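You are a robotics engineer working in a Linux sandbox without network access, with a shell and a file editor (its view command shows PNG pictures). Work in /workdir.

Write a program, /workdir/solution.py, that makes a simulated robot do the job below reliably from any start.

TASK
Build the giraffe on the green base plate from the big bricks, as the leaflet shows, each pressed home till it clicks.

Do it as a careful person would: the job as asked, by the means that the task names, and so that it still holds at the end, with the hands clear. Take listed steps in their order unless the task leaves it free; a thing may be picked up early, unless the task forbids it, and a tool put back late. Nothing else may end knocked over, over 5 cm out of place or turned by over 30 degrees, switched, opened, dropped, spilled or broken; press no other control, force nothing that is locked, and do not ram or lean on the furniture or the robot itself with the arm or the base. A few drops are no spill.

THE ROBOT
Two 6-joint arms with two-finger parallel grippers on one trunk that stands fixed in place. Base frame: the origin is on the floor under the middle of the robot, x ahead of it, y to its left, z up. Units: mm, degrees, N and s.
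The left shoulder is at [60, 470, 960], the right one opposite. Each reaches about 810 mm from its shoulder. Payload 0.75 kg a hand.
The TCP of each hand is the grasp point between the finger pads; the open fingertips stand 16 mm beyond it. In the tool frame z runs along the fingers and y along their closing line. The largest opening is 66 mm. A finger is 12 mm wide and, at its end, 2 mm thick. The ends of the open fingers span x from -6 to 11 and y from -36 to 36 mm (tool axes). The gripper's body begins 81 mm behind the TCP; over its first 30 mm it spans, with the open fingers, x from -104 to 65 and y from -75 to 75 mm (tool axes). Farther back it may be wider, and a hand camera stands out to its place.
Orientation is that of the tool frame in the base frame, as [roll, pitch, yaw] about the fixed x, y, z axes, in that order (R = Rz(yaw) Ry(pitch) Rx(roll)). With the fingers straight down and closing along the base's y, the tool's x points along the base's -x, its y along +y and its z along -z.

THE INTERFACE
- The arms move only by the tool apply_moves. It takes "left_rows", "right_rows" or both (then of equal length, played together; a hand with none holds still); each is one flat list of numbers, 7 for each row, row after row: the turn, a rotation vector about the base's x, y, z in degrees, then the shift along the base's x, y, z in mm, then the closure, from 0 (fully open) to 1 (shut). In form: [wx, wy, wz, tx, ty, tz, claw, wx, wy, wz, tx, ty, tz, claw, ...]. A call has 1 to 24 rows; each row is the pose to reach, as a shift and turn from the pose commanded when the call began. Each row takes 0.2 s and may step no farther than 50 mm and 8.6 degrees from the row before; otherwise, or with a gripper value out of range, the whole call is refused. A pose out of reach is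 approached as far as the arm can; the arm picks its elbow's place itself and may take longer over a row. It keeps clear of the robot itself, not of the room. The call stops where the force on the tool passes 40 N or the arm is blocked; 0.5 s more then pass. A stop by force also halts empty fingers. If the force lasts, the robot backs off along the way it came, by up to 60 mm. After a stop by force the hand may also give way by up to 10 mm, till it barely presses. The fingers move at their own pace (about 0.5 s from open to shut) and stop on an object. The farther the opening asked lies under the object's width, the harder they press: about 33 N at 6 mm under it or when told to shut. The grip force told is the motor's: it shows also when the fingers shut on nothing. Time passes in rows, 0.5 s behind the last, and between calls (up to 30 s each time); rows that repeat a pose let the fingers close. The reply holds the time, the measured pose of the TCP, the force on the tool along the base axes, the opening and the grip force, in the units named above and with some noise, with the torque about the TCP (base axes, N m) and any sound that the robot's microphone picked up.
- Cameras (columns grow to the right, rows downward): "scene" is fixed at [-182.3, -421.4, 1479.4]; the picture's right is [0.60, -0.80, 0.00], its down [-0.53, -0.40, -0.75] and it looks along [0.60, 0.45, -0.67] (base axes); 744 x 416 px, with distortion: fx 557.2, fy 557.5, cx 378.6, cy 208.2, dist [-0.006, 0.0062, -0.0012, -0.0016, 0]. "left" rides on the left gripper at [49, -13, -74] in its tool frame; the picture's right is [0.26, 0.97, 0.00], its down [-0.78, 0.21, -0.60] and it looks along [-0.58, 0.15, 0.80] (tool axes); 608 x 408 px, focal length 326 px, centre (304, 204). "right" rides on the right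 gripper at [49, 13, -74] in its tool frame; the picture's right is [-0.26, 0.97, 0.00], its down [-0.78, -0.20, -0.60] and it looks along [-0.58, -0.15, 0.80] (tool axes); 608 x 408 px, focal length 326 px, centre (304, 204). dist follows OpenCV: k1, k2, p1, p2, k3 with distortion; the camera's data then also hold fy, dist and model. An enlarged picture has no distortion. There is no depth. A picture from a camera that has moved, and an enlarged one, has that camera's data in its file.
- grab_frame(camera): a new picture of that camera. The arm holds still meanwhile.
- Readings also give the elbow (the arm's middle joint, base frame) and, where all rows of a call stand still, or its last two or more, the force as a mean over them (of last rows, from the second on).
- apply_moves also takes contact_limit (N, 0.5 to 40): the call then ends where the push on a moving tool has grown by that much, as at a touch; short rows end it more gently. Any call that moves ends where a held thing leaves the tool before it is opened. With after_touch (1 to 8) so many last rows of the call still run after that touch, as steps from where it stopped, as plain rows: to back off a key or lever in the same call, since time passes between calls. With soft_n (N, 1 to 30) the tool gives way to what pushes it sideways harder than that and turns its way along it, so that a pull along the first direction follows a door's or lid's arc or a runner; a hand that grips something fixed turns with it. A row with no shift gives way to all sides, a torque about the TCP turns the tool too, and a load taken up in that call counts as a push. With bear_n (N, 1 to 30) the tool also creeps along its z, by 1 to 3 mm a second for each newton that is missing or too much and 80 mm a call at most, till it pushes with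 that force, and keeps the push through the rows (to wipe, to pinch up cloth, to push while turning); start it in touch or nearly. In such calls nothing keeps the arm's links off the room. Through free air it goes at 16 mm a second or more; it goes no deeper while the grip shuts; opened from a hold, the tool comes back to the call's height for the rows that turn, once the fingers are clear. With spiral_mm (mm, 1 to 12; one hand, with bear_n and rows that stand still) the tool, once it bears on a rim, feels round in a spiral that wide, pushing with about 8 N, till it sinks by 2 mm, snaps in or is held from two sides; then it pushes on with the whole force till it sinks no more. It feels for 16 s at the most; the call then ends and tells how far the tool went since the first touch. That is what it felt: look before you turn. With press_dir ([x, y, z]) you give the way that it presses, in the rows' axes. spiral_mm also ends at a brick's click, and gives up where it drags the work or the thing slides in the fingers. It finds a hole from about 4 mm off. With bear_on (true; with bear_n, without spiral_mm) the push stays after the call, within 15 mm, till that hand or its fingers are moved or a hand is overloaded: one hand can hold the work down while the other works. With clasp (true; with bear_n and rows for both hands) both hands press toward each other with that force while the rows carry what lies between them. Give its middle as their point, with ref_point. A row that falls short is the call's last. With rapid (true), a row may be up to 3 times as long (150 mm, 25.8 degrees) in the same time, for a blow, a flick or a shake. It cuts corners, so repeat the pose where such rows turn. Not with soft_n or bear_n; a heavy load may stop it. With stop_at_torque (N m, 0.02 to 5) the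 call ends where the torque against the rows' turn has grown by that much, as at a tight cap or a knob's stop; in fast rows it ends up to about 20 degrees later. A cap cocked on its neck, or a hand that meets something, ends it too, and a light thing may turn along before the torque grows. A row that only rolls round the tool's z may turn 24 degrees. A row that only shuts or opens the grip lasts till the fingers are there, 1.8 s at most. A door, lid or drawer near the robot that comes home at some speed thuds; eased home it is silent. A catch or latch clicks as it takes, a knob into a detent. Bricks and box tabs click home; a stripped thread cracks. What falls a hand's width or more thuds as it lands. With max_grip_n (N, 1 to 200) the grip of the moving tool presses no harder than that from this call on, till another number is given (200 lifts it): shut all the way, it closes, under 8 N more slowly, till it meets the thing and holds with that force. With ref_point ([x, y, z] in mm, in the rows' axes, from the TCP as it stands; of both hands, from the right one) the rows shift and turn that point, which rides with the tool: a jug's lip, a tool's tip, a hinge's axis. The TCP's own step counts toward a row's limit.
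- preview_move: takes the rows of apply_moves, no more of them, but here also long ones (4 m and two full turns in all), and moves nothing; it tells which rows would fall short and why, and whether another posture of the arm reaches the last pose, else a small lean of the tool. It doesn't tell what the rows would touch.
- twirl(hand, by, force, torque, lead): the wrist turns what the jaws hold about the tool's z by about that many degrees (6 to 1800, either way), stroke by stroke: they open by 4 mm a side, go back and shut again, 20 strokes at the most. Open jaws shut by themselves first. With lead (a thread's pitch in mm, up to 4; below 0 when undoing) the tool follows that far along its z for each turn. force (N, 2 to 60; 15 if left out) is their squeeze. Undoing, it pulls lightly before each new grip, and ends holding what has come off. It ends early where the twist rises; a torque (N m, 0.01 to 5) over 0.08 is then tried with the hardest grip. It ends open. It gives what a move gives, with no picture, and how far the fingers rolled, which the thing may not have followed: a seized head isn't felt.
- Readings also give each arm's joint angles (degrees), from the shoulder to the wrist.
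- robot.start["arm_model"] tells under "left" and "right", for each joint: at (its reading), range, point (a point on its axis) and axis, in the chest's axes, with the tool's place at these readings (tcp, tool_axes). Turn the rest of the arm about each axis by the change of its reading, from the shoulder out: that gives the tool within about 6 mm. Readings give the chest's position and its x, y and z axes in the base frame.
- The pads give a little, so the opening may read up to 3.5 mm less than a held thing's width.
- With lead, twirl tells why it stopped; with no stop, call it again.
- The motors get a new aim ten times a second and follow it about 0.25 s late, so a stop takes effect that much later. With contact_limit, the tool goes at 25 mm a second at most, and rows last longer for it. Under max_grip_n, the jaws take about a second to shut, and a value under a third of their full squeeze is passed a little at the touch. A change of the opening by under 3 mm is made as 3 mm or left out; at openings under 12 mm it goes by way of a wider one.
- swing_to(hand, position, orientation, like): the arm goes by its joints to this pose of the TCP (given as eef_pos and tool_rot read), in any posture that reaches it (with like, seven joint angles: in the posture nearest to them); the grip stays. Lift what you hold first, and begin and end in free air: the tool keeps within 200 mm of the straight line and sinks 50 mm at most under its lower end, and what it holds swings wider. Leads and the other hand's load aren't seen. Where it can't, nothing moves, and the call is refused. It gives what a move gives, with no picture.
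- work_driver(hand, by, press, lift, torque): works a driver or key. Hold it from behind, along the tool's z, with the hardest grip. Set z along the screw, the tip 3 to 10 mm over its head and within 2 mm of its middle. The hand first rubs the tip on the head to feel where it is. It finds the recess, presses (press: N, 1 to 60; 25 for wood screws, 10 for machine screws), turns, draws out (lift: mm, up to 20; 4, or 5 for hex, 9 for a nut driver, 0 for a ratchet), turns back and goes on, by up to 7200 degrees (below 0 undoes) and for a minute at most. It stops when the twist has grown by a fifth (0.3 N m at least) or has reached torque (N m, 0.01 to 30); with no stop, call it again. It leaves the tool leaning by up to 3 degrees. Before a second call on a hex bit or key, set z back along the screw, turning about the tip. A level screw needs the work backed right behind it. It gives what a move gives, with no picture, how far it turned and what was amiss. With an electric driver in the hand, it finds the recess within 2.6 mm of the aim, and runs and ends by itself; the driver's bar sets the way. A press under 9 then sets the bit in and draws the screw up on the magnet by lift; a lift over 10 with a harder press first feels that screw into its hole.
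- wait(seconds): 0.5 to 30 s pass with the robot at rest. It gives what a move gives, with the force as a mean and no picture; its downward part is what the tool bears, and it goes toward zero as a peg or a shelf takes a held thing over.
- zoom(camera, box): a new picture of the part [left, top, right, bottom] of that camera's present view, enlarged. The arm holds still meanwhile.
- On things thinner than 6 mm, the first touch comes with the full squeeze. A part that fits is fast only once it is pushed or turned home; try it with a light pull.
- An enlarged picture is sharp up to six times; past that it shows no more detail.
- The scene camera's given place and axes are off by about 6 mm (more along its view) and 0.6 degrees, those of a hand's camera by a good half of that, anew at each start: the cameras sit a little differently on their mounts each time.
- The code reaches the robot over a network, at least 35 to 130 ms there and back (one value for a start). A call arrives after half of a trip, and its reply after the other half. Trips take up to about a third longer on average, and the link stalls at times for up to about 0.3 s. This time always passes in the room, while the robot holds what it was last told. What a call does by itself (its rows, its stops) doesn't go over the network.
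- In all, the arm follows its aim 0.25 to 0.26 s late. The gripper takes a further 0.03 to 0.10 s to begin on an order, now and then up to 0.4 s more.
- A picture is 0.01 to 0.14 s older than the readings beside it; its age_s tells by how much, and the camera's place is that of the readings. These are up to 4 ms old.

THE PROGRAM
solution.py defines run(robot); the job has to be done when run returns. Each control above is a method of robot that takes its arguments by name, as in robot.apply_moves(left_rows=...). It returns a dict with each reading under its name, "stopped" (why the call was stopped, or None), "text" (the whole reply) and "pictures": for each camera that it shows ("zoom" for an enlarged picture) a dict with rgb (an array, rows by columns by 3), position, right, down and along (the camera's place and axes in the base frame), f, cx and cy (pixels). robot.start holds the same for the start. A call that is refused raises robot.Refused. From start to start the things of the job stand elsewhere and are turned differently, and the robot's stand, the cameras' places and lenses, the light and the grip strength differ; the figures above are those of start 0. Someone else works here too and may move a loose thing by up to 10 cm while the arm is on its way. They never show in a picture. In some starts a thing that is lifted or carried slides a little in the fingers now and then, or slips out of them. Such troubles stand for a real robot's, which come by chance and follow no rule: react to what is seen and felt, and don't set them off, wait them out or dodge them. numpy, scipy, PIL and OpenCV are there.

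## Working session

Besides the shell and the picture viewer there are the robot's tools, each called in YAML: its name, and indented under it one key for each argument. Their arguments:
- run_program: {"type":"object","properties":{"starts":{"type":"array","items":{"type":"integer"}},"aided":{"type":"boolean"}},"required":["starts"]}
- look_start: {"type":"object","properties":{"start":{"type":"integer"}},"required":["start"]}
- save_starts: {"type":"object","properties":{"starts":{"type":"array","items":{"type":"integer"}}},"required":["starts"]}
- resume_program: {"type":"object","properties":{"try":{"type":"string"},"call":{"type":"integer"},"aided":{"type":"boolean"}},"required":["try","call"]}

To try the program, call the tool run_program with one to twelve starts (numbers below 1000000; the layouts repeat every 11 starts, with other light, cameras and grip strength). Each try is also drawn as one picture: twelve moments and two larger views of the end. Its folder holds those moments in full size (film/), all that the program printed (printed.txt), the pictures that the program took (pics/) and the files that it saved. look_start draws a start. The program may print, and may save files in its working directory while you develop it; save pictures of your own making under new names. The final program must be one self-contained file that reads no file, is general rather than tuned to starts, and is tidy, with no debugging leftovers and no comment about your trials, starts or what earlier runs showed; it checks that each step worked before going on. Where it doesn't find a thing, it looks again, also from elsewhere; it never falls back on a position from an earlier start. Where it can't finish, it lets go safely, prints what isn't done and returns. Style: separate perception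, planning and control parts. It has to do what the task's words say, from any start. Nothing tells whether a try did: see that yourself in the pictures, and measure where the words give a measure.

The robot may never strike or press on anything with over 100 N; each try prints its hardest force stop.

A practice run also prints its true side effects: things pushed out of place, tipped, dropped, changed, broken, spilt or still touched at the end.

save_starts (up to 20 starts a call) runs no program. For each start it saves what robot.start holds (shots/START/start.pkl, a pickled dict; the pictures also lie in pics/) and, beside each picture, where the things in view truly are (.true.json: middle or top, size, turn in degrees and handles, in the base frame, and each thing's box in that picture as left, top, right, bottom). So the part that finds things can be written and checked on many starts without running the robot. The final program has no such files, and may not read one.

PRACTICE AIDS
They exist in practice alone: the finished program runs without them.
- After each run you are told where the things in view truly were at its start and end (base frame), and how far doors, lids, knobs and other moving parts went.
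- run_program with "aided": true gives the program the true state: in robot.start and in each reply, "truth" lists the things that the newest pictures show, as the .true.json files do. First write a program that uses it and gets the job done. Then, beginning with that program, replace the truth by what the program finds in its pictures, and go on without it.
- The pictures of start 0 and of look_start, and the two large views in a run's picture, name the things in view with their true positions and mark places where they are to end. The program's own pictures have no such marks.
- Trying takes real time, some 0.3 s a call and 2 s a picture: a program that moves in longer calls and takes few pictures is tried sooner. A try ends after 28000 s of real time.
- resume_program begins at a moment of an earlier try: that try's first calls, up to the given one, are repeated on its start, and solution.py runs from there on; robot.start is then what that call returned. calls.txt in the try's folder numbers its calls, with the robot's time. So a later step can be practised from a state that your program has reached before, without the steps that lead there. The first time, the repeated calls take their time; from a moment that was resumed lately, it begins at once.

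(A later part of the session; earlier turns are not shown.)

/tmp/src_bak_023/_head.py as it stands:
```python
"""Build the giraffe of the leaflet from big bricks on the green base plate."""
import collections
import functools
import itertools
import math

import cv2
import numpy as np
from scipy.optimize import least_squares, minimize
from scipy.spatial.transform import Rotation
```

```bash
cd /workdir && wc -l src/*.py && cat src/_head.py src/k_arm.py
```

```text
    13 src/_head.py
    92 src/a_geom.py
   135 src/b_shape.py
   209 src/c_fit.py
   151 src/d_find.py
    85 src/f_kin.py
    91 src/g_map.py
   126 src/h_eye.py
   247 src/i_scout.py
   361 src/j_plan.py
   156 src/k_arm.py
   302 src/m_work.py
   231 src/n_job.py
  2199 total
"""Build the giraffe of the leaflet from big bricks on the green base plate."""
import collections
import contextlib
import functools
import itertools
import math

import cv2
import numpy as np
from scipy.optimize import least_squares, minimize
from scipy.spatial.transform import Rotation


# ---------------------------------------------------------------- control: one arm

DEAD_BAND = np.array([0.24, 0.72, 0.22, 0.14, 0.17, 0.2])
SAG = np.array([0.0, -1.1, -0.5, 0.0, 0.0, 0.0])
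FINE_STEP = np.array([0.035, 0.04, 0.05, 0.04, 0.04, 0.15])
STIFFNESS = np.array([2.0, 4.5, 4.0, 1.0, 2.4, 0.5])


class Mishap(Exception):
    """Something did not go as planned; the job may go on after a new look."""


class Link:
    """The line to the robot; keeps the newest readings and counts the clicks heard."""

    def __init__(self, robot):
        self.robot, self.readings, self.clicks = robot, robot.start, 0

    def call(self, name, **arguments):
        try:
            reply = getattr(self.robot, name)(**arguments)
        except self.robot.Refused as refusal:
            raise Mishap(f"{name} was refused: {refusal}") from refusal
        record(name, arguments, reply)  #dbg
        if "left_eef_pos" in reply:
            self.readings = reply
        self.clicks += any(line.startswith("heard") and "click" in line for line in reply["text"].splitlines())
        return reply


class Arm:
    """Moves one arm to true poses, allowing for its reading errors and each joint's dead band."""

    def __init__(self, link, hand, world):
        self.link, self.hand, self.world, self.chain = link, hand, world, world.chains[hand]
        self.aim, self.claw, self.middle = self.read_pose, 0.0, SAG.copy()

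    def read(self, name):
        return self.link.readings[f"{self.hand}_{name}"]

    @property
    def gap(self):
        return self.read("finger_gap")

    @property
    def read_pose(self):
        return tool_pose(self.link.readings, self.hand)

    @property
    def joints(self):
        """The joints' readings, sharpened by the reading of the tool's pose."""
        told = np.array(self.read("joint angles"), float)[self.chain.used]
        J = self.chain.jacobian(told)
        return told + np.linalg.solve(J.T @ J + np.eye(6), J.T @ difference(self.read_pose, self.chain.forward(told)))

    @property
    def pose(self):
        return self.chain.forward(self.joints + self.world.offsets(self.hand))

    @property
    def aimed_joints(self):
        return self.chain.refine(self.joints, self.aim, 4, 1e-3)

    def joints_for(self, T):
        q = self.chain.solve(T)
        if q is None:
            raise Mishap("a pose is out of reach")
        return self.chain.refine(q, T, 1, 1e-3) - self.world.offsets(self.hand)

    def play(self, aims):
        """Send joint aims as rows, with rows between where a step would be too long."""
        poses, last, before = [], self.aim, self.aimed_joints
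        for q in aims:
            length = np.abs(self.chain.jacobian((q + before) / 2) @ (q - before))
            count = int(max(norm(length[:3]) / 40, norm(length[3:]) / 7)) + 1
            while True:
                rows = [self.chain.forward(before + (q - before) * (i + 1) / count) for i in range(count)]
                steps = [difference(B, A) for A, B in zip([last] + rows, rows)]
                if all(norm(step[:3]) < 48 and norm(step[3:]) < 8.3 for step in steps):
                    break
                count += 1
            poses, last, before = poses + rows, rows[-1], q
        while poses:
            count = 1 + max(i for i, T in enumerate(poses[:24]) if i == 0 or norm(difference(T, self.aim)[3:]) < 170)
            steps = [difference(T, self.aim) for T in poses[:count]]
            rows = [float(value) for step in steps for value in (*step[3:], *step[:3], self.claw)]
            reply = self.link.call("apply_moves", **{self.hand + "_rows": rows})
            self.aim, poses = poses[count - 1], poses[count:]
            if reply["stopped"] or "out of reach" in reply["text"]:
                self.aim = self.read_pose
                raise Mishap(f"the {self.hand} arm stopped: {reply['stopped'] or 'out of reach'}")

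    def swing(self, T):
        """Go by the joints to a pose as it reads; from then on the commanded pose is known exactly."""
        angles = Rotation.from_matrix(T[:3, :3]).as_euler("xyz", degrees=True)
        self.link.call("swing_to", hand=self.hand, position=T[:3, 3].tolist(), orientation=angles.tolist(),
                       like=self.read("joint angles"))
        self.aim, self.middle = T, SAG.copy()

    def learn(self, before, pushed):
        """Note where each joint's dead band lies, from how a move ended."""
        now = self.joints
        lag, moved = self.aimed_joints - now, now - before
        surplus = (lag - self.middle) * pushed - DEAD_BAND
        surplus = np.where(moved * pushed < FINE_STEP, np.maximum(surplus, 0), surplus)
        share = 0.5 if np.abs(moved).max() < 8 else 0.8
        self.middle += pushed * surplus * [share, share, share, 0.25, 0.2, 0.25]

    def follow(self, goals, free=True):
        """Lead the joints through these angles, each aimed ahead by its dead band; free if nothing is touched."""
        start = rest = self.joints
        aim, pushed, aims = self.aimed_joints, np.zeros(6), []
        for goal in goals:
            moving = np.abs(goal - rest) > FINE_STEP
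            pushed = np.where(moving, np.sign(goal - rest), pushed)
            aim = np.where(moving, goal + self.middle + pushed * DEAD_BAND, aim)
            rest = np.where(moving, goal, rest)
            aims.append(aim)
        self.play(aims + [aim] * 2)
        if free:
            self.learn(np.where((rest - start) * pushed > 0, start, self.joints - pushed), pushed)

    def go(self, *poses, pace=40.0, free=True):
        """Move the TCP along straight lines through true poses, slowing down at the end."""
        way, last = [], self.pose
        for T in poses:
            step = difference(T, last)
            count = int(max(norm(step[:3]) / pace, norm(step[3:]) / 7)) + 1
            way += [nudge(last, step * (i + 1) / count) for i in range(count)]
            last = T
        if norm(step[:3]) / count > 12:
            way.insert(-1, nudge(last, -0.3 * step / count))
        self.follow([self.joints_for(T) for T in way], free)

    def point_jacobian(self, point):
        """Shift of a point of the tool and turn of the tool for one degree of each joint."""
        J = self.chain.jacobian(self.joints + self.world.offsets(self.hand))
        return np.vstack([J[:3] + np.radians(np.cross(J[3:].T, self.pose[:3, :3] @ point)).T, J[3:]])

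    def trim(self, point, shift, turn, free=True):
        """Shift a point of the tool sideways and turn the tool about the vertical, by the wrist alone."""
        change = np.linalg.solve(self.point_jacobian(point)[[0, 1, 5], 3:], [*shift[:2], turn])
        self.follow([self.joints + np.append(np.zeros(3), change)], free)

    def push_aims(self, point, force):
        """How far the joints' aims must lead for a point of the tool to push down with a force."""
        return -force * np.degrees(self.point_jacobian(point)[2]) / 1000 / STIFFNESS

    def ease(self):
        """Aim so that the hand rests where it is without pushing."""
        self.play([self.joints + self.middle] * 2)

    def grip(self, gap):
        self.claw = 1 - min(gap, OPENING) / OPENING
        self.play([self.aimed_joints])
```

```bash
cd /workdir && cat src/m_work.py
```

```text
# ---------------------------------------------------------------- control: the hands' skills

HANDS = ("left", "right")
SURVEY_HEIGHT = 280.0
CAUGHT_HEIGHT = 3.85
CATCH_RADIUS = 0.8
LANDINGS = 24
EMPTY_GAP = 5.0


class Hands:
    """Looking, picking, setting down, raking and pressing, each checked by what is seen, felt and heard."""

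    def __init__(self, robot):
        self.link, start = Link(robot), robot.start
        mounts = {hand: inverse(tool_pose(start, hand)) @ View(start["pictures"][hand]).told for hand in HANDS}
        self.world = Map({hand: Chain(start, hand) for hand in HANDS}, mounts)
        self.site = Site(self.world)
        self.scout, self.planner = Scout(self.site), Planner(self.site)
        self.arms = {hand: Arm(self.link, hand, self.world) for hand in HANDS}
        self.eyes = {hand: Eye(self.arms[hand], self.world) for hand in HANDS}
        self.busy = None

    def rest_pose(self, hand):
        x, y, _ = self.world.chains[hand].shoulder
        return level(x + 270, 0.85 * y, self.world.table + SURVEY_HEIGHT + 40) @ pointing_down(0)

    def wake(self):
        for hand, arm in self.arms.items():
            arm.grip(OPENING)
            arm.swing(raised(arm.read_pose, excess(self.rest_pose(hand)[2, 3], arm.read_pose[2, 3])))
        for hand, arm in self.arms.items():
            arm.go(self.rest_pose(hand))

    def move(self, hand, T):
        arm = self.arms[hand]
        way = self.planner.route(hand, arm.pose, T, arm.gap)
        if way is None:
            raise Mishap("no way was found")
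        arm.follow([q for q in way for _ in range(1 + (q is not way[-1]))])

    def park(self):
        if self.busy:
            self.move(self.busy, self.rest_pose(self.busy))
            self.busy = None

    def travel(self, hand, T):
        """Bring a hand to a pose, with the other one out of the way."""
        if self.busy != hand:
            self.park()
        self.busy = hand
        self.move(hand, T)

    def look_at(self, hand, place, height=SURVEY_HEIGHT, swing=0.0):
        T = self.planner.viewpoint(hand, place, height, swing)
        if T is not None:
            self.travel(hand, T)
        return T is not None

    def calibrate(self, hand, places):
        """Find the camera's place on the hand from the fingers against the changing ground."""
        views = [self.eyes[hand].shot().view for place, swing in zip(places, itertools.cycle((25, -25)))
                 if self.look_at(hand, place, swing=swing)]
        if views:
            self.world.mounts[hand] = find_mount(views, self.world.mounts[hand], self.arms[hand].gap)
        log("mount", hand, len(views), self.world.mounts[hand][:3, 3])  #dbg

    def check_load(self, shot=None):
        """See how the part lies in the fingers; returns its pose in the camera's frame, or None if it lies oddly."""
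        load = self.site.load
        if self.arms[load.hand].gap < EMPTY_GAP:
            raise Mishap(f"the {load.shape.name} has slipped out")
        points = carry(inverse(self.world.mount(load.hand)) @ load.hold, load.shape.hull)
        return self.scout.in_hand(shot or self.eyes[load.hand].shot(points), load)

    def approach(self, part, grasp):
        """Bring the open hand over a part and look at it; returns the pose for taking it, or None if that will not do."""
        arm, world, gap = self.arms[grasp.hand], self.world, open_gap(part.shape, grasp.hold)
        arm.claw, T = 1 - gap / OPENING, world.pose(part) @ inverse(grasp.hold)
        for _ in range(3):
            self.travel(grasp.hand, backed(T, HOVER + 8))
            world.loosen(part, [1.5, 1.5, 2.0])
            if part not in self.scout.sweep(self.eyes[grasp.hand], world.pose(part)[:3, 3]):
                self.site.forget(part)
                return None
            T = world.pose(part) @ inverse(grasp.hold)
            if norm(difference(backed(T, HOVER + 8), arm.pose)) < 9:
                break
        return None if self.planner.risk(grasp.hand, T, gap, self.site.solids(but=part), 0.5) is None else T

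    def pick(self, part, grasp):
        """Take a part and lift it; a grasp that does not work out is thought less of from then on."""
        arm, world, gap = self.arms[grasp.hand], self.world, open_gap(part.shape, grasp.hold)
        self.planner.failures[grasp.key] += 1
        log("PICK", part.shape.name, grasp.hand, world.pose(part)[:2, 3], "cost", round(grasp.cost), "lean", grasp.key[-1], "FALLEN" * (part.fallen is not None))  #dbg
        T = self.approach(part, grasp)
        if T is None:
            return
        arm.go(backed(T, 26))
        arm.go(T, pace=10)
        for _ in range(4):
            miss = difference(arm.pose, T)
            if abs(miss[2]) < (0.7 if part.shape is CAP else 1.5) and norm(miss[:2]) < 2.0:
                break
            arm.go(T)
        log("  grasp miss", miss)  #dbg
        self.site.forget(part)
        if norm(miss[:3]) > 5:
            raise Mishap("the fingers met something")
        arm.grip(0)
        log("  gap", arm.gap, arm.read("grasp_force"))  #dbg
        if not -7 < arm.gap - (gap - FINGER_PLAY) < 2:
            arm.grip(gap)
            raise Mishap(f"the {part.shape.name} was missed")
        hold = inverse(arm.pose) @ world.pose(part)
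        hold[1, 3] -= carry(hold, part.shape.middle)[1]
        self.site.load = Load(grasp.hand, part.shape, hold, world.pose(part))
        arm.go(raised(arm.pose, HOVER), pace=20)
        self.check_load()
        self.planner.failures[grasp.key] -= self.site.load.measured

    def release(self):
        arm = self.arms[self.site.load.hand]
        arm.ease()
        arm.grip(arm.gap + 1 + FINGER_PLAY)
        self.site.load = None
        arm.go(backed(arm.pose, 12), backed(arm.pose, 30), raised(backed(arm.pose, 30), HOVER - 30), pace=15)

    def set_down(self, pose):
        """Let the held part go at a pose; unless it surely stands there, it is left to be looked for."""
        load = self.site.load
        arm = self.arms[load.hand]
        log("SET DOWN", load.shape.name, pose[:3, 3] - [0, 0, self.world.table], round(tilt_of(pose)), "lean", round(180 - tilt_of(pose @ inverse(load.hold))))  #dbg
        self.travel(load.hand, raised(pose @ inverse(load.hold), HOVER))
        self.check_load()
        T = pose @ inverse(load.hold)
        arm.go(raised(T, 8), pace=20)
        arm.go(raised(T, -1), pace=5, free=False)
        part, self.site.last_loss = Part(load.shape), pose[:3, 3]
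        self.world.put(part, arm.pose @ load.hold, [3.0, 3.0, 5.0])
        log("  down miss", difference(arm.pose, T))  #dbg
        self.release()
        if load.measured and tilt_of(pose) < 3 and pose[2, 3] < self.world.table + 6:
            self.site.add(part)

    def rake(self, part, rake):
        """Draw a part over the table with the shut fingertips on its top."""
        arm = self.arms[rake.hand]
        log("RAKE", part.shape.name, rake.hand, rake.touch[:3, 3], rake.shift, "lean", round(180 - tilt_of(rake.touch)))  #dbg
        arm.claw = 1.0
        self.travel(rake.hand, raised(rake.touch, 30))
        arm.go(raised(rake.touch, 8), pace=15)
        pressed = raised(rake.touch, -3)
        arm.go(pressed, pace=5, free=False)
        log("  rake at", difference(arm.pose, rake.touch), arm.read("ft_force"))  #dbg
        before = arm.pose
        arm.go(shifted(pressed, rake.shift), pace=5, free=False)
        log("  raked", difference(arm.pose, before), arm.read("ft_force"))  #dbg
        pose = shifted(self.world.pose(part), (arm.pose - before)[:3, 3] * [1, 1, 0])
        self.world.put(part, pose, [8.0, 8.0, 20.0])
        part.fallen = None if part.fallen is None else pose
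        arm.ease()
        arm.go(raised(arm.pose, 35), pace=15)
        arm.grip(OPENING)

    def find_base(self, shot, others=()):
        pose = self.scout.base_behind(shot, others)
        if pose is None:
            self.site.forget(self.site.base)
            raise Mishap("the base plate is not where it was")
        return pose

    def sight(self, step, turn):
        """Look at the held part over its place; returns the place's pose and how far the part is off it."""
        shot = self.eyes[self.site.load.hand].shot()
        pose = self.check_load(shot)
        if pose is None:
            raise Mishap(f"the {step.shape.name} lies oddly in the fingers")
        place = self.find_base(shot, [(step.shape, pose)]) @ step.slot @ level(0, 0, 0, turn)
        off = difference(inverse(place) @ pose, np.eye(4))
        log("  off", off)  #dbg
        return shot.camera @ place, off

    def land(self, arm, place):
        """Lower the held part to just over the studs, bring it true by the wrist, and let it down on them."""
        hold = self.site.load.hold
        point, T = hold[:3, 3], place @ inverse(hold)

        def miss():
            return difference(arm.pose @ hold, raised(place, STUD_HEIGHT))

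        if miss()[2] < 5:
            arm.go(raised(T, 12))
        arm.go(raised(T, STUD_HEIGHT + 2.0), pace=4)
        slides, asked = 0, math.inf
        for _ in range(10):
            off, sink = miss(), arm.point_jacobian(point)[:3, 1]
            landing = off[:3] - sink * max(off[2], 0) / sink[2]
            log("   at", off, "landing", landing[:2])  #dbg
            if off[2] > 12:
                raise Mishap("something lies on the part's place")
            slides += off[2] < 0.15 or off[2] > asked
            if slides > 2 or off[2] < CAUGHT_HEIGHT - STUD_HEIGHT:
                break
            if off[2] > 1.5 and norm(landing[:2]) < 1.2:
                asked = off[2] - 0.2
                arm.follow([arm.joints + (0.8 - off[2]) / sink[2] * np.eye(6)[1]], free=not slides)
            elif norm(landing[:2]) < 0.4 and abs(off[5]) < 0.6:
                break
            else:
                asked = math.inf
                arm.trim(point, -0.8 * landing, -0.8 * off[5], free=off[2] > 0.3 and not slides)
        aim = arm.aimed_joints
        aim[1] = max(aim[1], (arm.joints + arm.middle + DEAD_BAND)[1]) + 0.45
        arm.play([aim] * 2)
        log("   landed", miss(), arm.read("ft_force"))  #dbg

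    def push(self, arm, point, forces, clicks):
        """Press down harder and harder till there have been more clicks than a count, and once more."""
        aim, height = arm.aimed_joints, carry(arm.pose, point)[2]
        for force in forces:
            clicked = self.link.clicks > clicks
            arm.play([aim + arm.push_aims(point, force)] * 2)
            log("   push", force, carry(arm.pose, point), arm.read("ft_force"), self.link.clicks)  #dbg
            if clicked or carry(arm.pose, point)[2] < height - 9 or norm(arm.read("ft_force")) > 33:
                break

    def seat(self, step, turn):
        """Set the held part on its studs, trying round about until they catch, and press it down.
        It is left there once it has clicked, or else when it seems caught but does not go home in the fingers."""
        load, clicks, pushes = self.site.load, self.link.clicks, 0
        arm = self.arms[load.hand]
        log("SEAT", step.shape.name, load.hand, turn)  #dbg
        place = self.world.pose(self.site.base) @ step.slot @ level(0, 0, 0, turn)
        self.travel(load.hand, raised(place @ inverse(load.hold), 26))
        place, off = self.sight(step, turn)
        for attempt in range(LANDINGS):
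            if tilt_of(place @ inverse(load.hold)) < 166:
                break
            stray = 0.25 * math.sqrt(excess(attempt, 4))
            self.land(arm, shifted(place, stray * towards(137.5 * attempt)))
            place, off = self.sight(step, turn)
            if off[2] > CAUGHT_HEIGHT - 0.3 and norm(off[:2]) < CATCH_RADIUS + 0.2 + stray:
                self.push(arm, load.hold[:3, 3], (6,), clicks)
                place, off = self.sight(step, turn)
            if self.link.clicks > clicks or off[2] < CAUGHT_HEIGHT + 0.1 and norm(off[:2]) < CATCH_RADIUS + stray:
                log("  CAUGHT after", attempt + 1)  #dbg
                self.push(arm, load.hold[:3, 3], (5, 10, 15, 20, 24, 28), clicks)
                if self.link.clicks > clicks:
                    return
                arm.ease()
                pushes += 1
                place, off = self.sight(step, turn)
                if off[2] < 1.5 or pushes > 1 and off[2] < CAUGHT_HEIGHT - 0.3 and norm(off[:2]) < CATCH_RADIUS:
                    return
        raise Mishap(f"the {step.shape.name} would not catch on its studs")

    def inspect(self, hand, T):
        """Look at the part put on last from over a pose; how far it stands over its place, infinite if it is not there."""
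        for height in (HOVER, HOVER + 30):
            if self.busy != hand or norm(difference(raised(T, height), self.arms[hand].pose)) > 15:
                self.travel(hand, raised(T, height))
            shot = self.eyes[hand].shot()
            rise = self.scout.last_built(shot, self.find_base(shot))
            if rise < math.inf:
                break
        return rise

    def thumb(self, hand, T, step):
        """Press a part home from above with the shut fingertips, the tool turned as at a pose;
        returns how far from its due height the top was felt."""
        arm, clicks, felt = self.arms[hand], self.link.clicks, 0.0
        tip = np.array([PAD_MIDDLE, 0, TIP_DEPTH])
        arm.grip(0)
        for spot in step.spots:
            touch = frame(T[:3, :3], carry(self.world.pose(self.site.base) @ step.slot, spot)) @ level(*-tip)
            arm.go(raised(touch, 16))
            arm.go(raised(touch, 7), pace=4)
            arm.go(raised(touch, 1), pace=3, free=False)
            log("  THUMB", difference(arm.pose, touch))  #dbg
            self.push(arm, tip, (8, 16, 22, 27) + (31,) * (self.link.clicks == clicks), self.link.clicks)
            log("  TIP", difference(arm.pose, touch))  #dbg
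            felt = max(felt, abs(arm.pose[2, 3] - touch[2, 3]))
            arm.ease()
            arm.go(raised(touch, 16))
        arm.go(raised(T, HOVER))
        arm.grip(OPENING)
        return felt

    def recover(self):
        """After a mishap: get the working hand into free air, and note if it has lost its part."""
        if not self.busy:
            return
        arm, site = self.arms[self.busy], self.site
        with contextlib.suppress(Mishap):
            arm.go(raised(arm.pose, 30 * (arm.pose[2, 3] < self.world.table + TALLEST_THING)), pace=15, free=False)
        if site.load and arm.gap < EMPTY_GAP:
            site.load, site.last_loss = None, arm.pose[:3, 3]
        with contextlib.suppress(Mishap):
            arm.swing(arm.chain.forward(arm.joints + SAG))
        with contextlib.suppress(Mishap):
            arm.grip(0 if site.load else OPENING)
```

```bash
cd /workdir && cat src/n_job.py
```

```text
# ---------------------------------------------------------------- the job

MOST_ACTIONS = 30
MOST_DETOURS = 6
SEATED_RISE = 2.6


class Unfinished(Exception):
    """The job cannot be carried on."""


class Job:
    """Works through the leaflet; each action is chosen anew from what is known of the table."""

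    def __init__(self, robot):
        self.hands = Hands(robot)
        self.site, self.world, self.planner = self.hands.site, self.hands.world, self.hands.planner
        self.unfound = collections.Counter()
        self.done = self.clicks = self.detours = 0

    def lookouts(self, hand, side=0.35):
        """Places on the table ahead of an arm, part way out to its shoulder's side."""
        x, y, _ = self.world.chains[hand].shoulder
        return [np.array([x + ahead, side * y, 0]) for ahead in (270, 370, 470, 560)]

    def survey(self):
        self.hands.wake()
        for hand in HANDS:
            self.hands.calibrate(hand, self.lookouts(hand)[::-1])
            for place in self.lookouts(hand):
                if self.hands.look_at(hand, place):
                    self.hands.scout.sweep(self.hands.eyes[hand])
        self.search(SHAPES, fully=True)
        self.site.note_ground()
        if self.site.base in self.site.parts and self.world.pose(self.site.base)[0, 0] < 0:
            self.world.mean[self.world.slots[self.site.base][2]] += 180
        log("table", self.world.table, [(h, self.world.offsets(h)) for h in HANDS], +self.site.missing())  #dbg

    def search(self, shapes, fully=False):
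        """Look from more and more places until a part of each shape is known (or, fully, all of them)."""
        site, views = self.site, []
        if site.last_loss is not None:
            for x, y, height, swing in ((0, 0, 200, 0), (-80, 0, 200, 0), (80, 0, 200, 0), (0, 120, 240, 0), (0, -120, 240, 0),
                                        (0, 0, 200, 70), (0, 0, 200, -70)):
                place = site.last_loss + [x, y, 0]
                views += [(min(HANDS, key=lambda hand: norm(place - self.world.chains[hand].shoulder)), place, height, swing)]
        for side, swing in ((0.05, 0), (0.35, 30), (0.7, 0), (0.35, -30), (0.1, 60)):
            views += [(hand, place, SURVEY_HEIGHT, swing) for hand in HANDS for place in self.lookouts(hand, side)]
        for hand, place, height, swing in views:
            missing, known = site.missing(), {part.shape for part in site.parts}
            if all(missing[shape] <= 0 or not fully and shape in known for shape in shapes):
                break
            hand = site.load.hand if site.load else hand
            log("SEARCH", [s.name for s in shapes if missing[s] > 0], hand, place)  #dbg
            if any(self.hands.look_at(hand, place, lift, swing) for lift in (height, SURVEY_HEIGHT)):
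                self.hands.scout.sweep(self.hands.eyes[hand])

    def setting(self, shape, part=None):
        """What a new place for a part must keep clear of, and the hands that will build it in."""
        shift, _ = self.planner.base_shift()
        base = shifted(self.world.pose(self.site.base), shift)
        count = next(count for count in range(len(self.site.built), len(LEAFLET)) if LEAFLET[count].shape is shape)
        solids = self.site.solids(but=part) + self.planner.swept(shift) + self.planner.finished(base, count)
        return solids, self.planner.builders(LEAFLET[count], base)

    def shift_part(self, part, worst=2):
        """Take up a part for which there is a place with at most that many moves to go, or else rake it nearer;
        False if neither can be done."""
        grasp = self.planner.moving_grasp(part, *self.setting(part.shape, part), worst)
        if grasp:
            self.hands.pick(part, grasp)
        return grasp is not None or self.draw(part)

    def draw(self, part, shift=None):
        rake = self.planner.rake(part, shift)
        if rake and self.observe(rake.hand, part):
            self.hands.rake(part, self.planner.rake(part, shift) or rake)
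            self.observe(rake.hand, part)
        return rake is not None

    def observe(self, hand, part):
        """Look at a part from near by; True if it is still about where it was."""
        place = self.world.pose(part)[:3, 3]
        for height, swing in ((130, 0), (190, 0), (130, 40), (SURVEY_HEIGHT, 0)):
            if self.hands.look_at(hand, place, height, swing) and part in self.hands.scout.sweep(self.hands.eyes[hand], place):
                return norm(self.world.pose(part)[:3, 3] - place) < 12
            if part not in self.site.parts:
                return False
        self.site.forget(part)
        return False

    def free(self, part, worst):
        """Move a part on, or else one of the parts next to it."""
        place = self.world.pose(part)[:3, 3]
        gaps = {other: norm(self.world.pose(other)[:3, 3] - place) - other.shape.radius for other in self.site.loose}
        neighbours = [other for other in sorted(gaps, key=gaps.get) if other is not part and gaps[other] < 90]
        if not self.shift_part(part, worst) and not any(self.shift_part(other) for other in neighbours):
            raise Unfinished(f"the {part.shape.name} is out of reach")

    def prepare(self, chosen):
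        """Do the first thing that has to come before the next step: right a fallen part, bring the base plate within reach,
        or move a part that would be shut in. False if there is nothing to do."""
        site, planner = self.site, self.planner
        if any(part.fallen is not None and self.shift_part(part) for part in site.loose):
            return True
        shift, in_way = planner.base_shift()
        if shift.any():
            if not any(self.shift_part(part) for part in in_way) and not self.draw(site.base, shift):
                raise Unfinished("the base plate is out of reach")
            return True
        moved = self.detours < MOST_DETOURS and any(
            part is not chosen and planner.gets_shut_in(part) and self.shift_part(part) for part in site.loose)
        self.detours += moved
        return moved

    def fetch(self, step):
        """With empty hands: take up the handiest part for this step, unless something has to be done first."""
        site, planner = self.site, self.planner
        builders = planner.builders(step, self.world.pose(site.base))
        needs = {part: planner.moves_needed(part.shape, self.world.pose(part), site.solids(but=part), builders)
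                 if part.fallen is None else (4, 0.0) for part in site.loose if part.shape is step.shape}
        chosen = min(needs, key=needs.get)
        if self.prepare(chosen):
            return
        if not builders:
            raise Unfinished("the base plate is out of reach")
        if needs[chosen][0]:
            self.free(chosen, needs[chosen][0] - 1)
        else:
            grasps = planner.direct_grasps(step.shape, self.world.pose(chosen), site.solids(but=chosen), builders)
            self.hands.pick(chosen, min(grasps, key=lambda grasp: grasp.cost))

    def deliver(self, step):
        """With a part in hand: build it in if that is due and can be done, or else put it down at a better place."""
        load, planner = self.site.load, self.planner
        due = load.shape is step.shape and load.measured and load.tries < 2 and not planner.base_shift()[0].any()
        seating = planner.seating(load.hand, step, load.hold, self.world.pose(self.site.base)) if due else None
        if not seating:
            self.put_down()
            return
        self.clicks = self.hands.link.clicks
        try:
            self.hands.seat(step, seating.turn)
        except Mishap:
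            if self.hands.link.clicks == self.clicks:
                load.tries += 1
                planner.failures[seating.key] += 1
                raise
        self.site.set_built(len(self.site.built) + 1)
        self.hands.release()

    def put_down(self):
        load = self.site.load
        here = self.hands.arms[load.hand].pose[:3, 3]
        pose = self.planner.putting(load.hand, load.shape, load.hold, here, *self.setting(load.shape))[1]
        pose = load.origin if pose is None else pose
        self.planner.tried_places.append(pose[:3, 3])
        self.hands.set_down(pose)

    def settle(self, step):
        """See that a part that was put on has clicked and sits flat; press it again if not, and at last take it for loose."""
        hand, felt = self.hands.busy or HANDS[0], math.inf
        stance = self.planner.stance(step, hand, self.hands.arms[hand].pose)
        if stance is None:
            raise Unfinished("the base plate is out of reach")
        for presses in range(3):
            seen, clicked = self.hands.inspect(*stance), self.hands.link.clicks > self.clicks
            if clicked and min(seen, felt) < SEATED_RISE or presses == 2 and max(seen, felt) < 0.7 * SEATED_RISE:
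                log("BUILT", step.shape.name, self.hands.link.clicks - self.clicks)  #dbg
                self.done += 1
                return
            if presses == 2 or seen == math.inf and not clicked:
                break
            felt = self.hands.thumb(*stance, step)
        self.site.set_built(self.done)
        part = Part(step.shape, raised(self.world.pose(self.site.base) @ step.slot, 3))
        self.world.put(part, part.fallen)
        self.site.add(part)
        raise Mishap(f"the {step.shape.name} has not gone home")

    def act(self, step):
        site = self.site
        action = self.deliver if site.load else self.settle if len(site.built) > self.done else self.fetch
        if action == self.fetch:
            self.search(site.missing() - self.unfound, fully=True)
            self.unfound = +site.missing()
        for shape in [BASE] + [step.shape] * (action == self.fetch):
            self.search([shape])
            if all(part.shape is not shape for part in site.parts):
                raise Unfinished(f"the {shape.name} was not found")
        if site.base in site.parts:
            site.note_ground()
            action(step)

    def build(self):
        self.survey()
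        for number, step in enumerate(LEAFLET):
            self.detours, self.planner.tried_places = 0, []
            for _ in range(MOST_ACTIONS):
                try:
                    self.act(step)
                except Mishap as mishap:
                    print(f"Step {number + 1}: {mishap}; trying again.")
                    self.hands.recover()
                if self.done > number:
                    break
            else:
                raise Unfinished(f"the {step.shape.name} could not be put on")

    def withdraw(self):
        """Put down what is still held and take the working hand away."""
        for _ in range(3):
            try:
                if self.site.load:
                    self.put_down()
                return self.hands.park()
            except Mishap:
                self.hands.recover()


def run(robot):
    begin(robot)  #dbg
    job = Job(robot)
    try:
        job.build()
        print("The giraffe is built.")
    except (Unfinished, Mishap) as reason:
        left = ", ".join(step.shape.name for step in LEAFLET[job.done:])
        print(f"Not finished: {reason}. Still to be put on: {left}.")
    finally:
        job.withdraw()
```

```bash
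cd /workdir && cat src/h_eye.py src/i_scout.py
```

```text
# ---------------------------------------------------------------- perception: the hand cameras and the site

GOOD_FIT = 0.62
SHARP_SCALE = 1.7


class Part:
    """One loose thing; the base plate's model also holds what is built on it.
    One that does not stand upright on the table has its whole pose in `fallen`."""

    def __init__(self, shape, fallen=None):
        self.shape, self.model, self.period, self.fallen = shape, model_of(shape), shape.period, fallen


class Load:
    """A part in a hand, with its pose in the tool's frame and the pose where it was taken up."""

    def __init__(self, hand, shape, hold, origin):
        self.hand, self.shape, self.hold, self.origin = hand, shape, hold, origin
        self.measured, self.tries = False, 0


class Site:
    """What is known of the parts: those on the table (the last seen last), those built and the one in a hand."""

    def __init__(self, world):
        self.world, self.base = world, Part(BASE)
        self.parts, self.built, self.load = [], (), None
        self.footprints, self.last_loss = np.zeros((0, 2)), None

    @property
    def loose(self):
        return [part for part in self.parts if part is not self.base]

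    def missing(self):
        """How many parts of each shape are still to be found."""
        wanted = collections.Counter([BASE] + [step.shape for step in LEAFLET[len(self.built):]])
        wanted.subtract([part.shape for part in self.parts] + ([self.load.shape] if self.load else []))
        return wanted

    def solids_of(self, part):
        return [(shape, self.world.pose(part) @ T) for shape, T in part.model.parts]

    def solids(self, but=None):
        return [solid for part in self.parts if part is not but for solid in self.solids_of(part)]

    def add(self, part):
        """Take a part for true, and drop older sightings that cannot be true as well."""
        place = self.world.pose(part)[:3, 3]
        self.parts = [other for other in self.parts if other is not part and (
            BASE in (part.shape, other.shape) or norm(self.world.pose(other)[:3, 3] - place) > 26)] + [part]
        if self.missing()[part.shape] < 0:
            self.forget(next(other for other in self.parts if other.shape is part.shape))

    def forget(self, part):
        self.parts = [other for other in self.parts if other is not part]
        self.last_loss = self.world.pose(part)[:3, 3]

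    def set_built(self, count):
        self.built = LEAFLET[:count]
        self.base.model = Model([(BASE, np.eye(4))] + [(done.shape, done.slot) for done in self.built])
        self.base.period = 360.0 if count else BASE.period

    def beyond(self, points):
        """How far the farthest of some points lies outside the known ground."""
        return float(outside(self.footprints, points[:, :2]).max()) if len(self.footprints) else 1000.0

    def note_ground(self):
        """Where parts stand there is table, and between them nothing else stands."""
        for part in self.parts:
            self.footprints = np.vstack([self.footprints, carry(self.world.pose(part), part.shape.foot)[:, :2]])
        if len(self.footprints):
            self.footprints = cv2.convexHull(self.footprints.astype(np.float32))[:, 0].astype(float)


class Shot:
    """A hand camera's picture with the joints' readings that belong to it."""

    def __init__(self, picture, hand, joints, gap, world):
        self.view, self.hand, self.joints, self.world = View(picture), hand, joints, world
        self.view.blocked = finger_mask(self.view, world.mount(hand), gap)

    @property
    def camera(self):
        return self.world.camera(self.hand, self.joints)

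    def masks(self):
        return colour_masks(self.view)

    def cover(self, solids):
        """The pixels that some solids, posed in the camera's frame, take up."""
        mask = np.zeros_like(self.view.blocked)
        for shape, T in solids:
            points = carry(T, shape.hull)
            if points[:, 2].min() > 10:
                mask |= fill(self.view, silhouette(self.view, points))
        return mask

    def in_camera(self, solids):
        back = inverse(self.camera)
        return [(shape, back @ T) for shape, T in solids]


class Eye:
    """Takes pictures with one hand's camera."""

    def __init__(self, arm, world):
        self.arm, self.world = arm, world
        self.lens = View(arm.link.robot.start["pictures"][arm.hand])

    def shot(self, points=None):
        """A picture; enlarged about some points of the camera's frame if they are given."""
        arm, size = self.arm, np.array([self.lens.width, self.lens.height])
        share = 1.0
        if points is not None:
            pixels = self.lens.project(points).clip(0, size)
            share = max(((pixels.max(0) - pixels.min(0) + 40) / size).max(), 0.25)
        if share > 0.9:
            picture = arm.link.call("grab_frame", camera=arm.hand)["pictures"][arm.hand]
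        else:
            corner = ((pixels.max(0) + pixels.min(0) - share * size) / 2).clip(0, size * (1 - share))
            box = [int(value) for value in (*corner, *(corner + share * size))]
            picture = arm.link.call("zoom", camera=arm.hand, box=box)["pictures"]["zoom"]
        return Shot(picture, arm.hand, arm.joints, arm.read("finger_gap"), self.world)

# ---------------------------------------------------------------- perception: finding and measuring parts

class Scout:
    """Keeps the site's map true to what the hand cameras show."""

    def __init__(self, site):
        self.site, self.world, self.trial = site, site.world, Part(RUMP)

    def look(self, eye, points=None):
        """A picture in which whatever the hand holds is blocked out."""
        shot, load = eye.shot(points), self.site.load
        if load and load.hand == shot.hand:
            held = shot.cover([(load.shape, inverse(self.world.mount(shot.hand)) @ load.hold)])
            shot.view.blocked |= grown(held, shot.view.f / 45)
        return shot

    def closer(self, eye, shot, points):
        """The same view, enlarged about some points of the base frame unless they are large enough already."""
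        points = carry(inverse(shot.camera), points)
        return self.look(eye, points) if shot.view.f / points[:, 2].mean() < SHARP_SCALE else shot

    def sweep(self, eye, near=None):
        """Enter the parts in sight (or only those near a place), forget those that are gone; returns those seen."""
        shot, site, world = self.look(eye), self.site, self.world
        world.loosen(shot.hand, JOINT_DRIFT)

        def matters(place):
            return place is not None and self.is_telling(shot, place) and (near is None or norm(place[:2] - near[:2]) < 70)

        def blobs(colour, veil):
            return [blob for blob in find_blobs(shot.masks, colour, veil) if matters(self.place_of(shot, blob))]

        seen = [part for part in site.parts if matters(world.pose(part)[:3, 3]) and self.track(eye, shot, part)]
        for part in site.parts:
            if part not in seen and self.is_gone(shot, part):
                log("gone", part.shape.name, world.pose(part)[:2, 3])  #dbg
                site.forget(part)
        explained = shot.cover(shot.in_camera([solid for part in seen for solid in site.solids_of(part)]))
        for colour in COLOURS:
            seen += [self.examine(eye, shot, blob) for blob in blobs(colour, shot.view.blocked) if explained[blob.mask].mean() < 0.5]
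        for shape in +site.missing():
            alike = shot.cover(shot.in_camera([solid for solid in site.solids() if solid[0].colour == shape.colour]))
            seen += [self.examine_fallen(eye, shot, shape, blob) for blob in blobs(shape.colour, shot.view.blocked | grown(alike, 3))
                     if shape is not BASE and site.missing()[shape] > 0]
        return seen

    def place_of(self, shot, blob):
        """Where a patch lies if it shows a brick that rests on the table or on a known part; None if it is too far off."""
        line = [ground_point(shot.view, shot.camera, blob.centre, self.world.table + height) for height in (170, 0)]
        if line[0] is None:
            return None
        line = np.linspace(*line, 60)
        room = np.min([shape.distance(carry(inverse(T), line)) for shape, T in self.site.solids()] + [line[:, 2] - line[-1, 2]], 0)
        return line[np.argmax(room <= 0)]

    def is_telling(self, shot, place):
        """Beyond the known ground only steep views count, since the leaflet's drawings look like bricks seen aslant."""
        ray = place - shot.camera[:3, 3]
        return -ray[2] > norm(ray[:2]) * (0.6 if self.site.beyond(place[None]) < 15 else 1.0)

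    def free_pixels(self, shot, part):
        """Where a known part would show in a picture, and what share of it that is."""
        pose = inverse(shot.camera) @ self.world.pose(part)
        points = carry(pose, part.shape.hull)
        free = shot.cover([(part.shape, pose)]) & ~shot.view.blocked & ~shot.cover(shot.in_camera(self.site.solids(but=part)))
        return free, free.sum() / max(1.0, cv2.contourArea(silhouette(shot.view, points).astype(np.float32)))

    def is_gone(self, shot, part):
        free, share = self.free_pixels(shot, part)
        return share > 0.5 and shot.masks["bare"][free].mean() > 0.6

    def neighbours(self, shot, place, but=None):
        return shot.in_camera([(shape, T) for shape, T in self.site.solids(but) if norm(T[:2, 3] - place[:2]) < 130])

    def track(self, eye, shot, part):
        """Measure a known part about where it was; False if it does not show there."""
        world, pose = self.world, self.world.pose(part)
        if self.free_pixels(shot, part)[1] < 0.6:
            return False
        close = self.closer(eye, shot, np.vstack([carry(T, shape.hull) for shape, T in self.site.solids_of(part)]))
        others, guess = self.neighbours(shot, pose[:3, 3], part), inverse(shot.camera) @ pose
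        guess = align(close.view, part.model, guess, 0.02 * guess[2, 3] + world.table_doubt, others)
        fit = fit_model(close.view, part.model, guess, others=others)
        dump(close, [(part.model, fit.pose, others)])  #dbg
        found = fit.score > GOOD_FIT + 0.08 * (part.fallen is None) and not self.is_offset(close, part, fit.pose, others)
        if found and part.fallen is None:
            found = world.observe(shot.hand, shot.joints, part, fit, 2.5)
        elif found:
            part.fallen = shot.camera @ fit.pose
        log("  tracked", part.shape.name, found, round(fit.score, 2), round(getattr(world, "surprise", 0), 1), world.mean[world.slots[part]], truth(part.shape, world.pose(part)))  #dbg
        if found:
            self.site.add(part)
        return found

    def outlines(self, shot, blob):
        """The shapes that a patch may show, each with its outline."""
        doubts = (30, 30, 2 + self.world.table_doubt / 2, 0, 0, 60)
        found = [(shape, outline) for shape in SHAPES if shape.colour == blob.colour for outline in
                 guess_outlines(shot.view, shot.camera, shape, blob, self.world.table, [np.eye(3)], doubts)[:1]]
        if not found or max(found, key=lambda entry: entry[1].overlap)[1].in_sight < 0.87:
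            return []
        return [(shape, outline) for shape, outline in found if outline.overlap > 0.5]

    def match(self, shot, shape, outline, others):
        """Fit a shape's model, starting from its outline; returns the fit with a merit that allows for its height."""
        site, world, camera = self.site, self.world, shot.camera
        model, pose = site.base.model if shape is BASE else model_of(shape), outline.pose
        ray = carry(pose, (0, 0, shape.height / 2)) - camera[:3, 3]
        if shape is not BASE:
            pose = shifted(pose, ray * (world.table - pose[2, 3]) / ray[2])
        leeway = 6.0 if shape is BASE else 0.04 * norm(ray) + 1.5 * world.table_doubt
        fits = []
        for turn in (0, 90, 180, 270) if shape.sloped else (0, 180) if len(model.parts) > 1 else (0,):
            guess = pose @ level(0, 0, 0, turn)
            fit = fit_model(shot.view, model, align(shot.view, model, inverse(camera) @ guess, leeway, others), others=others)
            unturned = len(model.parts) > 1 and guess[:, 0] @ world.pose(site.base)[:, 0] > 0
            fits.append((fit.score + 0.03 * unturned, fit))
        merit, fit = max(fits, key=lambda entry: entry[0])
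        if fit.score < GOOD_FIT:
            return -math.inf, fit
        world.put(self.trial, camera @ fit.pose)
        surprise = world.weigh(shot.hand, shot.joints, self.trial, fit)[0]
        return merit + 0.3 * outline.overlap - 0.04 * surprise ** 2, fit

    def examine(self, eye, shot, blob):
        """Find out which part a patch shows and enter it in the map; None unless one shape clearly fits best."""
        outlines = self.outlines(shot, blob)
        if not outlines:
            return None
        close = self.closer(eye, shot, np.vstack([carry(outline.pose, shape.hull) for shape, outline in outlines]))
        place = outlines[0][1].pose[:3, 3]
        others = [(shape, T) for shape, T in self.neighbours(shot, place, self.site.base if blob.colour == "green" else None)
                  if norm((shot.camera @ T)[:2, 3] - place[:2]) > 26]
        found = sorted(((*self.match(close, shape, outline, others), shape) for shape, outline in outlines),
                       key=lambda entry: -entry[0])
        log("examine", blob.colour, place[:2].round(), [(s.name[-8:], round(f.score, 2), round(float(m), 2)) for m, f, s in found])  #dbg
        merit, fit, shape = found[0]
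        part = self.site.base if shape is BASE else Part(shape)
        dump(close, [(part.model, fit.pose, others)])  #dbg
        if merit < 0.8 or len(found) > 1 and found[1][0] > merit - 0.05 or self.is_offset(close, part, fit.pose, others):
            return None
        pose = shot.camera @ fit.pose
        part = next((known for known in self.site.loose if known.shape is shape and known.fallen is None
                     and norm(self.world.pose(known)[:2, 3] - pose[:2, 3]) < 26), part)
        return self.enter(shot, part, fit)

    def examine_fallen(self, eye, shot, shape, blob):
        """See whether a patch on the known ground shows a missing part that lies anyhow, and enter it if so."""
        site, camera, place = self.site, shot.camera, self.place_of(shot, blob)
        area = blob.area * (norm(place - camera[:3, 3]) / shot.view.f) ** 2
        if site.beyond(place[None]) > 60 or area < 0.25 * shape.size[0] * shape.size[1]:
            return None
        outlines = [outline for outline in guess_outlines(shot.view, camera, shape, blob, place[2], shape.attitudes(),
                                                          (30, 30, 4, 0, 0, 60))[:16] if outline.overlap > 0.5]
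        if not outlines:
            return None
        close = self.closer(eye, shot, np.vstack([carry(outline.pose, shape.hull) for outline in outlines]))
        model, others, best = model_of(shape), self.neighbours(shot, place), (1.08, None)
        for outline in outlines:
            guess = align(close.view, model, inverse(camera) @ outline.pose, 10.0, others)
            fit = fit_model(close.view, model, guess, (3.5, 2.0, 1.2), (6.0, 6.0, 10.0, 10.0), others)
            if fit.score > GOOD_FIT + 0.05 and self.can_rest(shape, camera @ fit.pose):
                outline = outline_at(shot.view, camera, shape, blob, camera @ fit.pose)
                best = max(best, ((fit.score + 0.5 * outline.overlap) * (outline.in_sight > 0.7), fit), key=lambda entry: entry[0])
        log("examine fallen", shape.name, place.round(), len(outlines), round(best[0], 2))  #dbg
        fit = best[1]
        if fit is None:
            return None
        dump(close, [(model, fit.pose, others)])  #dbg
        pose = camera @ fit.pose
        return self.enter(shot, Part(shape, None if tilt_of(pose) < 4 and pose[2, 3] < self.world.table + 3 else pose), fit)

    def can_rest(self, shape, pose):
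        """Whether a part at a pose would lie on the table or on another part, and not inside either."""
        points, solids = carry(pose, shape.points), self.site.solids()
        height = points[:, 2].min() - self.world.table
        return (height > -6 and (height < 7 or clearance(points, solids) < 6)
                and clearance(carry(pose, [shape.middle]), solids) > 0)

    def enter(self, shot, part, fit):
        self.world.put(part, shot.camera @ fit.pose)
        if part.fallen is None:
            self.world.observe(shot.hand, shot.joints, part, fit, math.inf)
        log("  entered", part.shape.name, round(self.world.surprise, 1), self.world.mean[self.world.slots[part]], truth(part.shape, self.world.pose(part)), "" if part.fallen is None else f"FALLEN tilt {tilt_of(part.fallen):.0f} z {part.fallen[2, 3] - self.world.table:.0f}")  #dbg
        self.site.add(part)
        return part

    def is_offset(self, shot, part, pose, others):
        """Whether a fit is off by whole rows of studs: some are missing, or green lies outside the base plate."""
        model = part.model
        trace = Trace(shot.view, model, pose, model.visible(shot.view, pose, others))
        groups, agreement = model.groups[trace.index], trace.agreement(0.2 * trace.scale)[:, 0]
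        studs = [agreement[groups == group].mean() for group in np.unique(groups[model.on_ring[trace.index]])
                 if (groups == group).sum() >= 26]
        own = shot.cover([(part.shape, pose)])
        stray = (shot.masks["green"] & grown(own, 12 * trace.scale) & ~grown(own, 2 * trace.scale)).sum()
        log("  offset?", len(studs), np.sort(studs)[:3], round(stray / (PITCH * trace.scale) ** 2, 2))  #dbg
        return (np.sum(np.array(studs) < 0.3) > 1 + len(studs) / 20
                or part.shape is BASE and stray > 0.5 * (PITCH * trace.scale) ** 2)

    def in_hand(self, shot, load):
        """Measure how a part lies in the fingers; returns its pose in the camera's frame, or None."""
        mount = self.world.mount(load.hand)
        best = fit_model(shot.view, model_of(load.shape), inverse(mount) @ load.hold, (3.0, 1.5), (3.0, 3.0, 3.0, 3.0))
        for x, z, turn in itertools.product((0, -6, 6), (0, 6), (0, -10, 10)):
            if best.score > GOOD_FIT + 0.12:
                break
            guess = nudge(load.hold, np.array([x, 0, z, 0, turn, 0]))
            fit = fit_model(shot.view, model_of(load.shape), inverse(mount) @ guess, (4.0, 2.0), (5.0, 5.0, 6.0, 6.0))
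            best = max(best, fit, key=lambda fit: fit.score)
        load.measured = best.score > GOOD_FIT - 0.07
        if not load.measured:
            dump(shot, [], "hand")  #dbg
            return None
        log(f"  in hand {best.score:.2f}", (mount @ best.pose)[:3, 3], "moved", difference(mount @ best.pose, load.hold))  #dbg
        load.hold = mount @ best.pose
        return best.pose

    def base_behind(self, shot, others=()):
        """Measure the base plate from near by, about where it was; others may hide some of it."""
        base, world = self.site.base, self.world
        guess = align(shot.view, base.model, inverse(shot.camera) @ world.pose(base), 0.0, others)
        level_fit, free_fit = (fit_model(shot.view, base.model, guess, doubt=(5.0, 5.0, tilt, 3.0), others=others)
                               for tilt in (0.1, 3.0))
        fit = free_fit if free_fit.score > level_fit.score + 0.02 else level_fit
        dump(shot, [(model_of(s), T, ()) for s, T in others] + [(base.model, fit.pose, others)])  #dbg
        if fit.score < GOOD_FIT or self.is_offset(shot, base, fit.pose, others):
            log("  base fit", fit.score)  #dbg
            return None
        world.loosen(base, [2.0, 2.0, 1.5])
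        world.loosen(shot.hand, JOINT_DRIFT)
        world.observe(shot.hand, shot.joints, base, fit, 6.0)
        log(f"  base {fit.score:.2f} s {world.surprise:.1f}", world.mean[world.slots[base]])  #dbg
        return fit.pose

    def last_built(self, shot, base):
        """How far the highest corner of the part put on last stands over its place; infinite if it is not there."""
        step, earlier = self.site.built[-1], self.site.base.model.parts[:-1]
        fit = fit_model(shot.view, model_of(step.shape), base @ step.slot, (3.0, 1.5), (3.0, 3.0, 3.0, 3.0),
                        [(shape, base @ T) for shape, T in earlier if T[2, 3] == step.slot[2, 3]])
        if fit.score < GOOD_FIT - 0.12:
            return math.inf
        under = fit_model(shot.view, Model(earlier), base, (1.2,), others=[(step.shape, fit.pose)])
        place = (under.pose if under.score > GOOD_FIT else base) @ step.slot
        miss = carry(inverse(place) @ fit.pose, step.shape.corners) - step.shape.corners
        log(f"  inspect {fit.score:.2f}", miss.mean(0), round(miss[:, 2].max(), 2))  #dbg
        return miss[:, 2].max() if norm(miss.mean(0)[:2]) < 2.0 else math.inf
```

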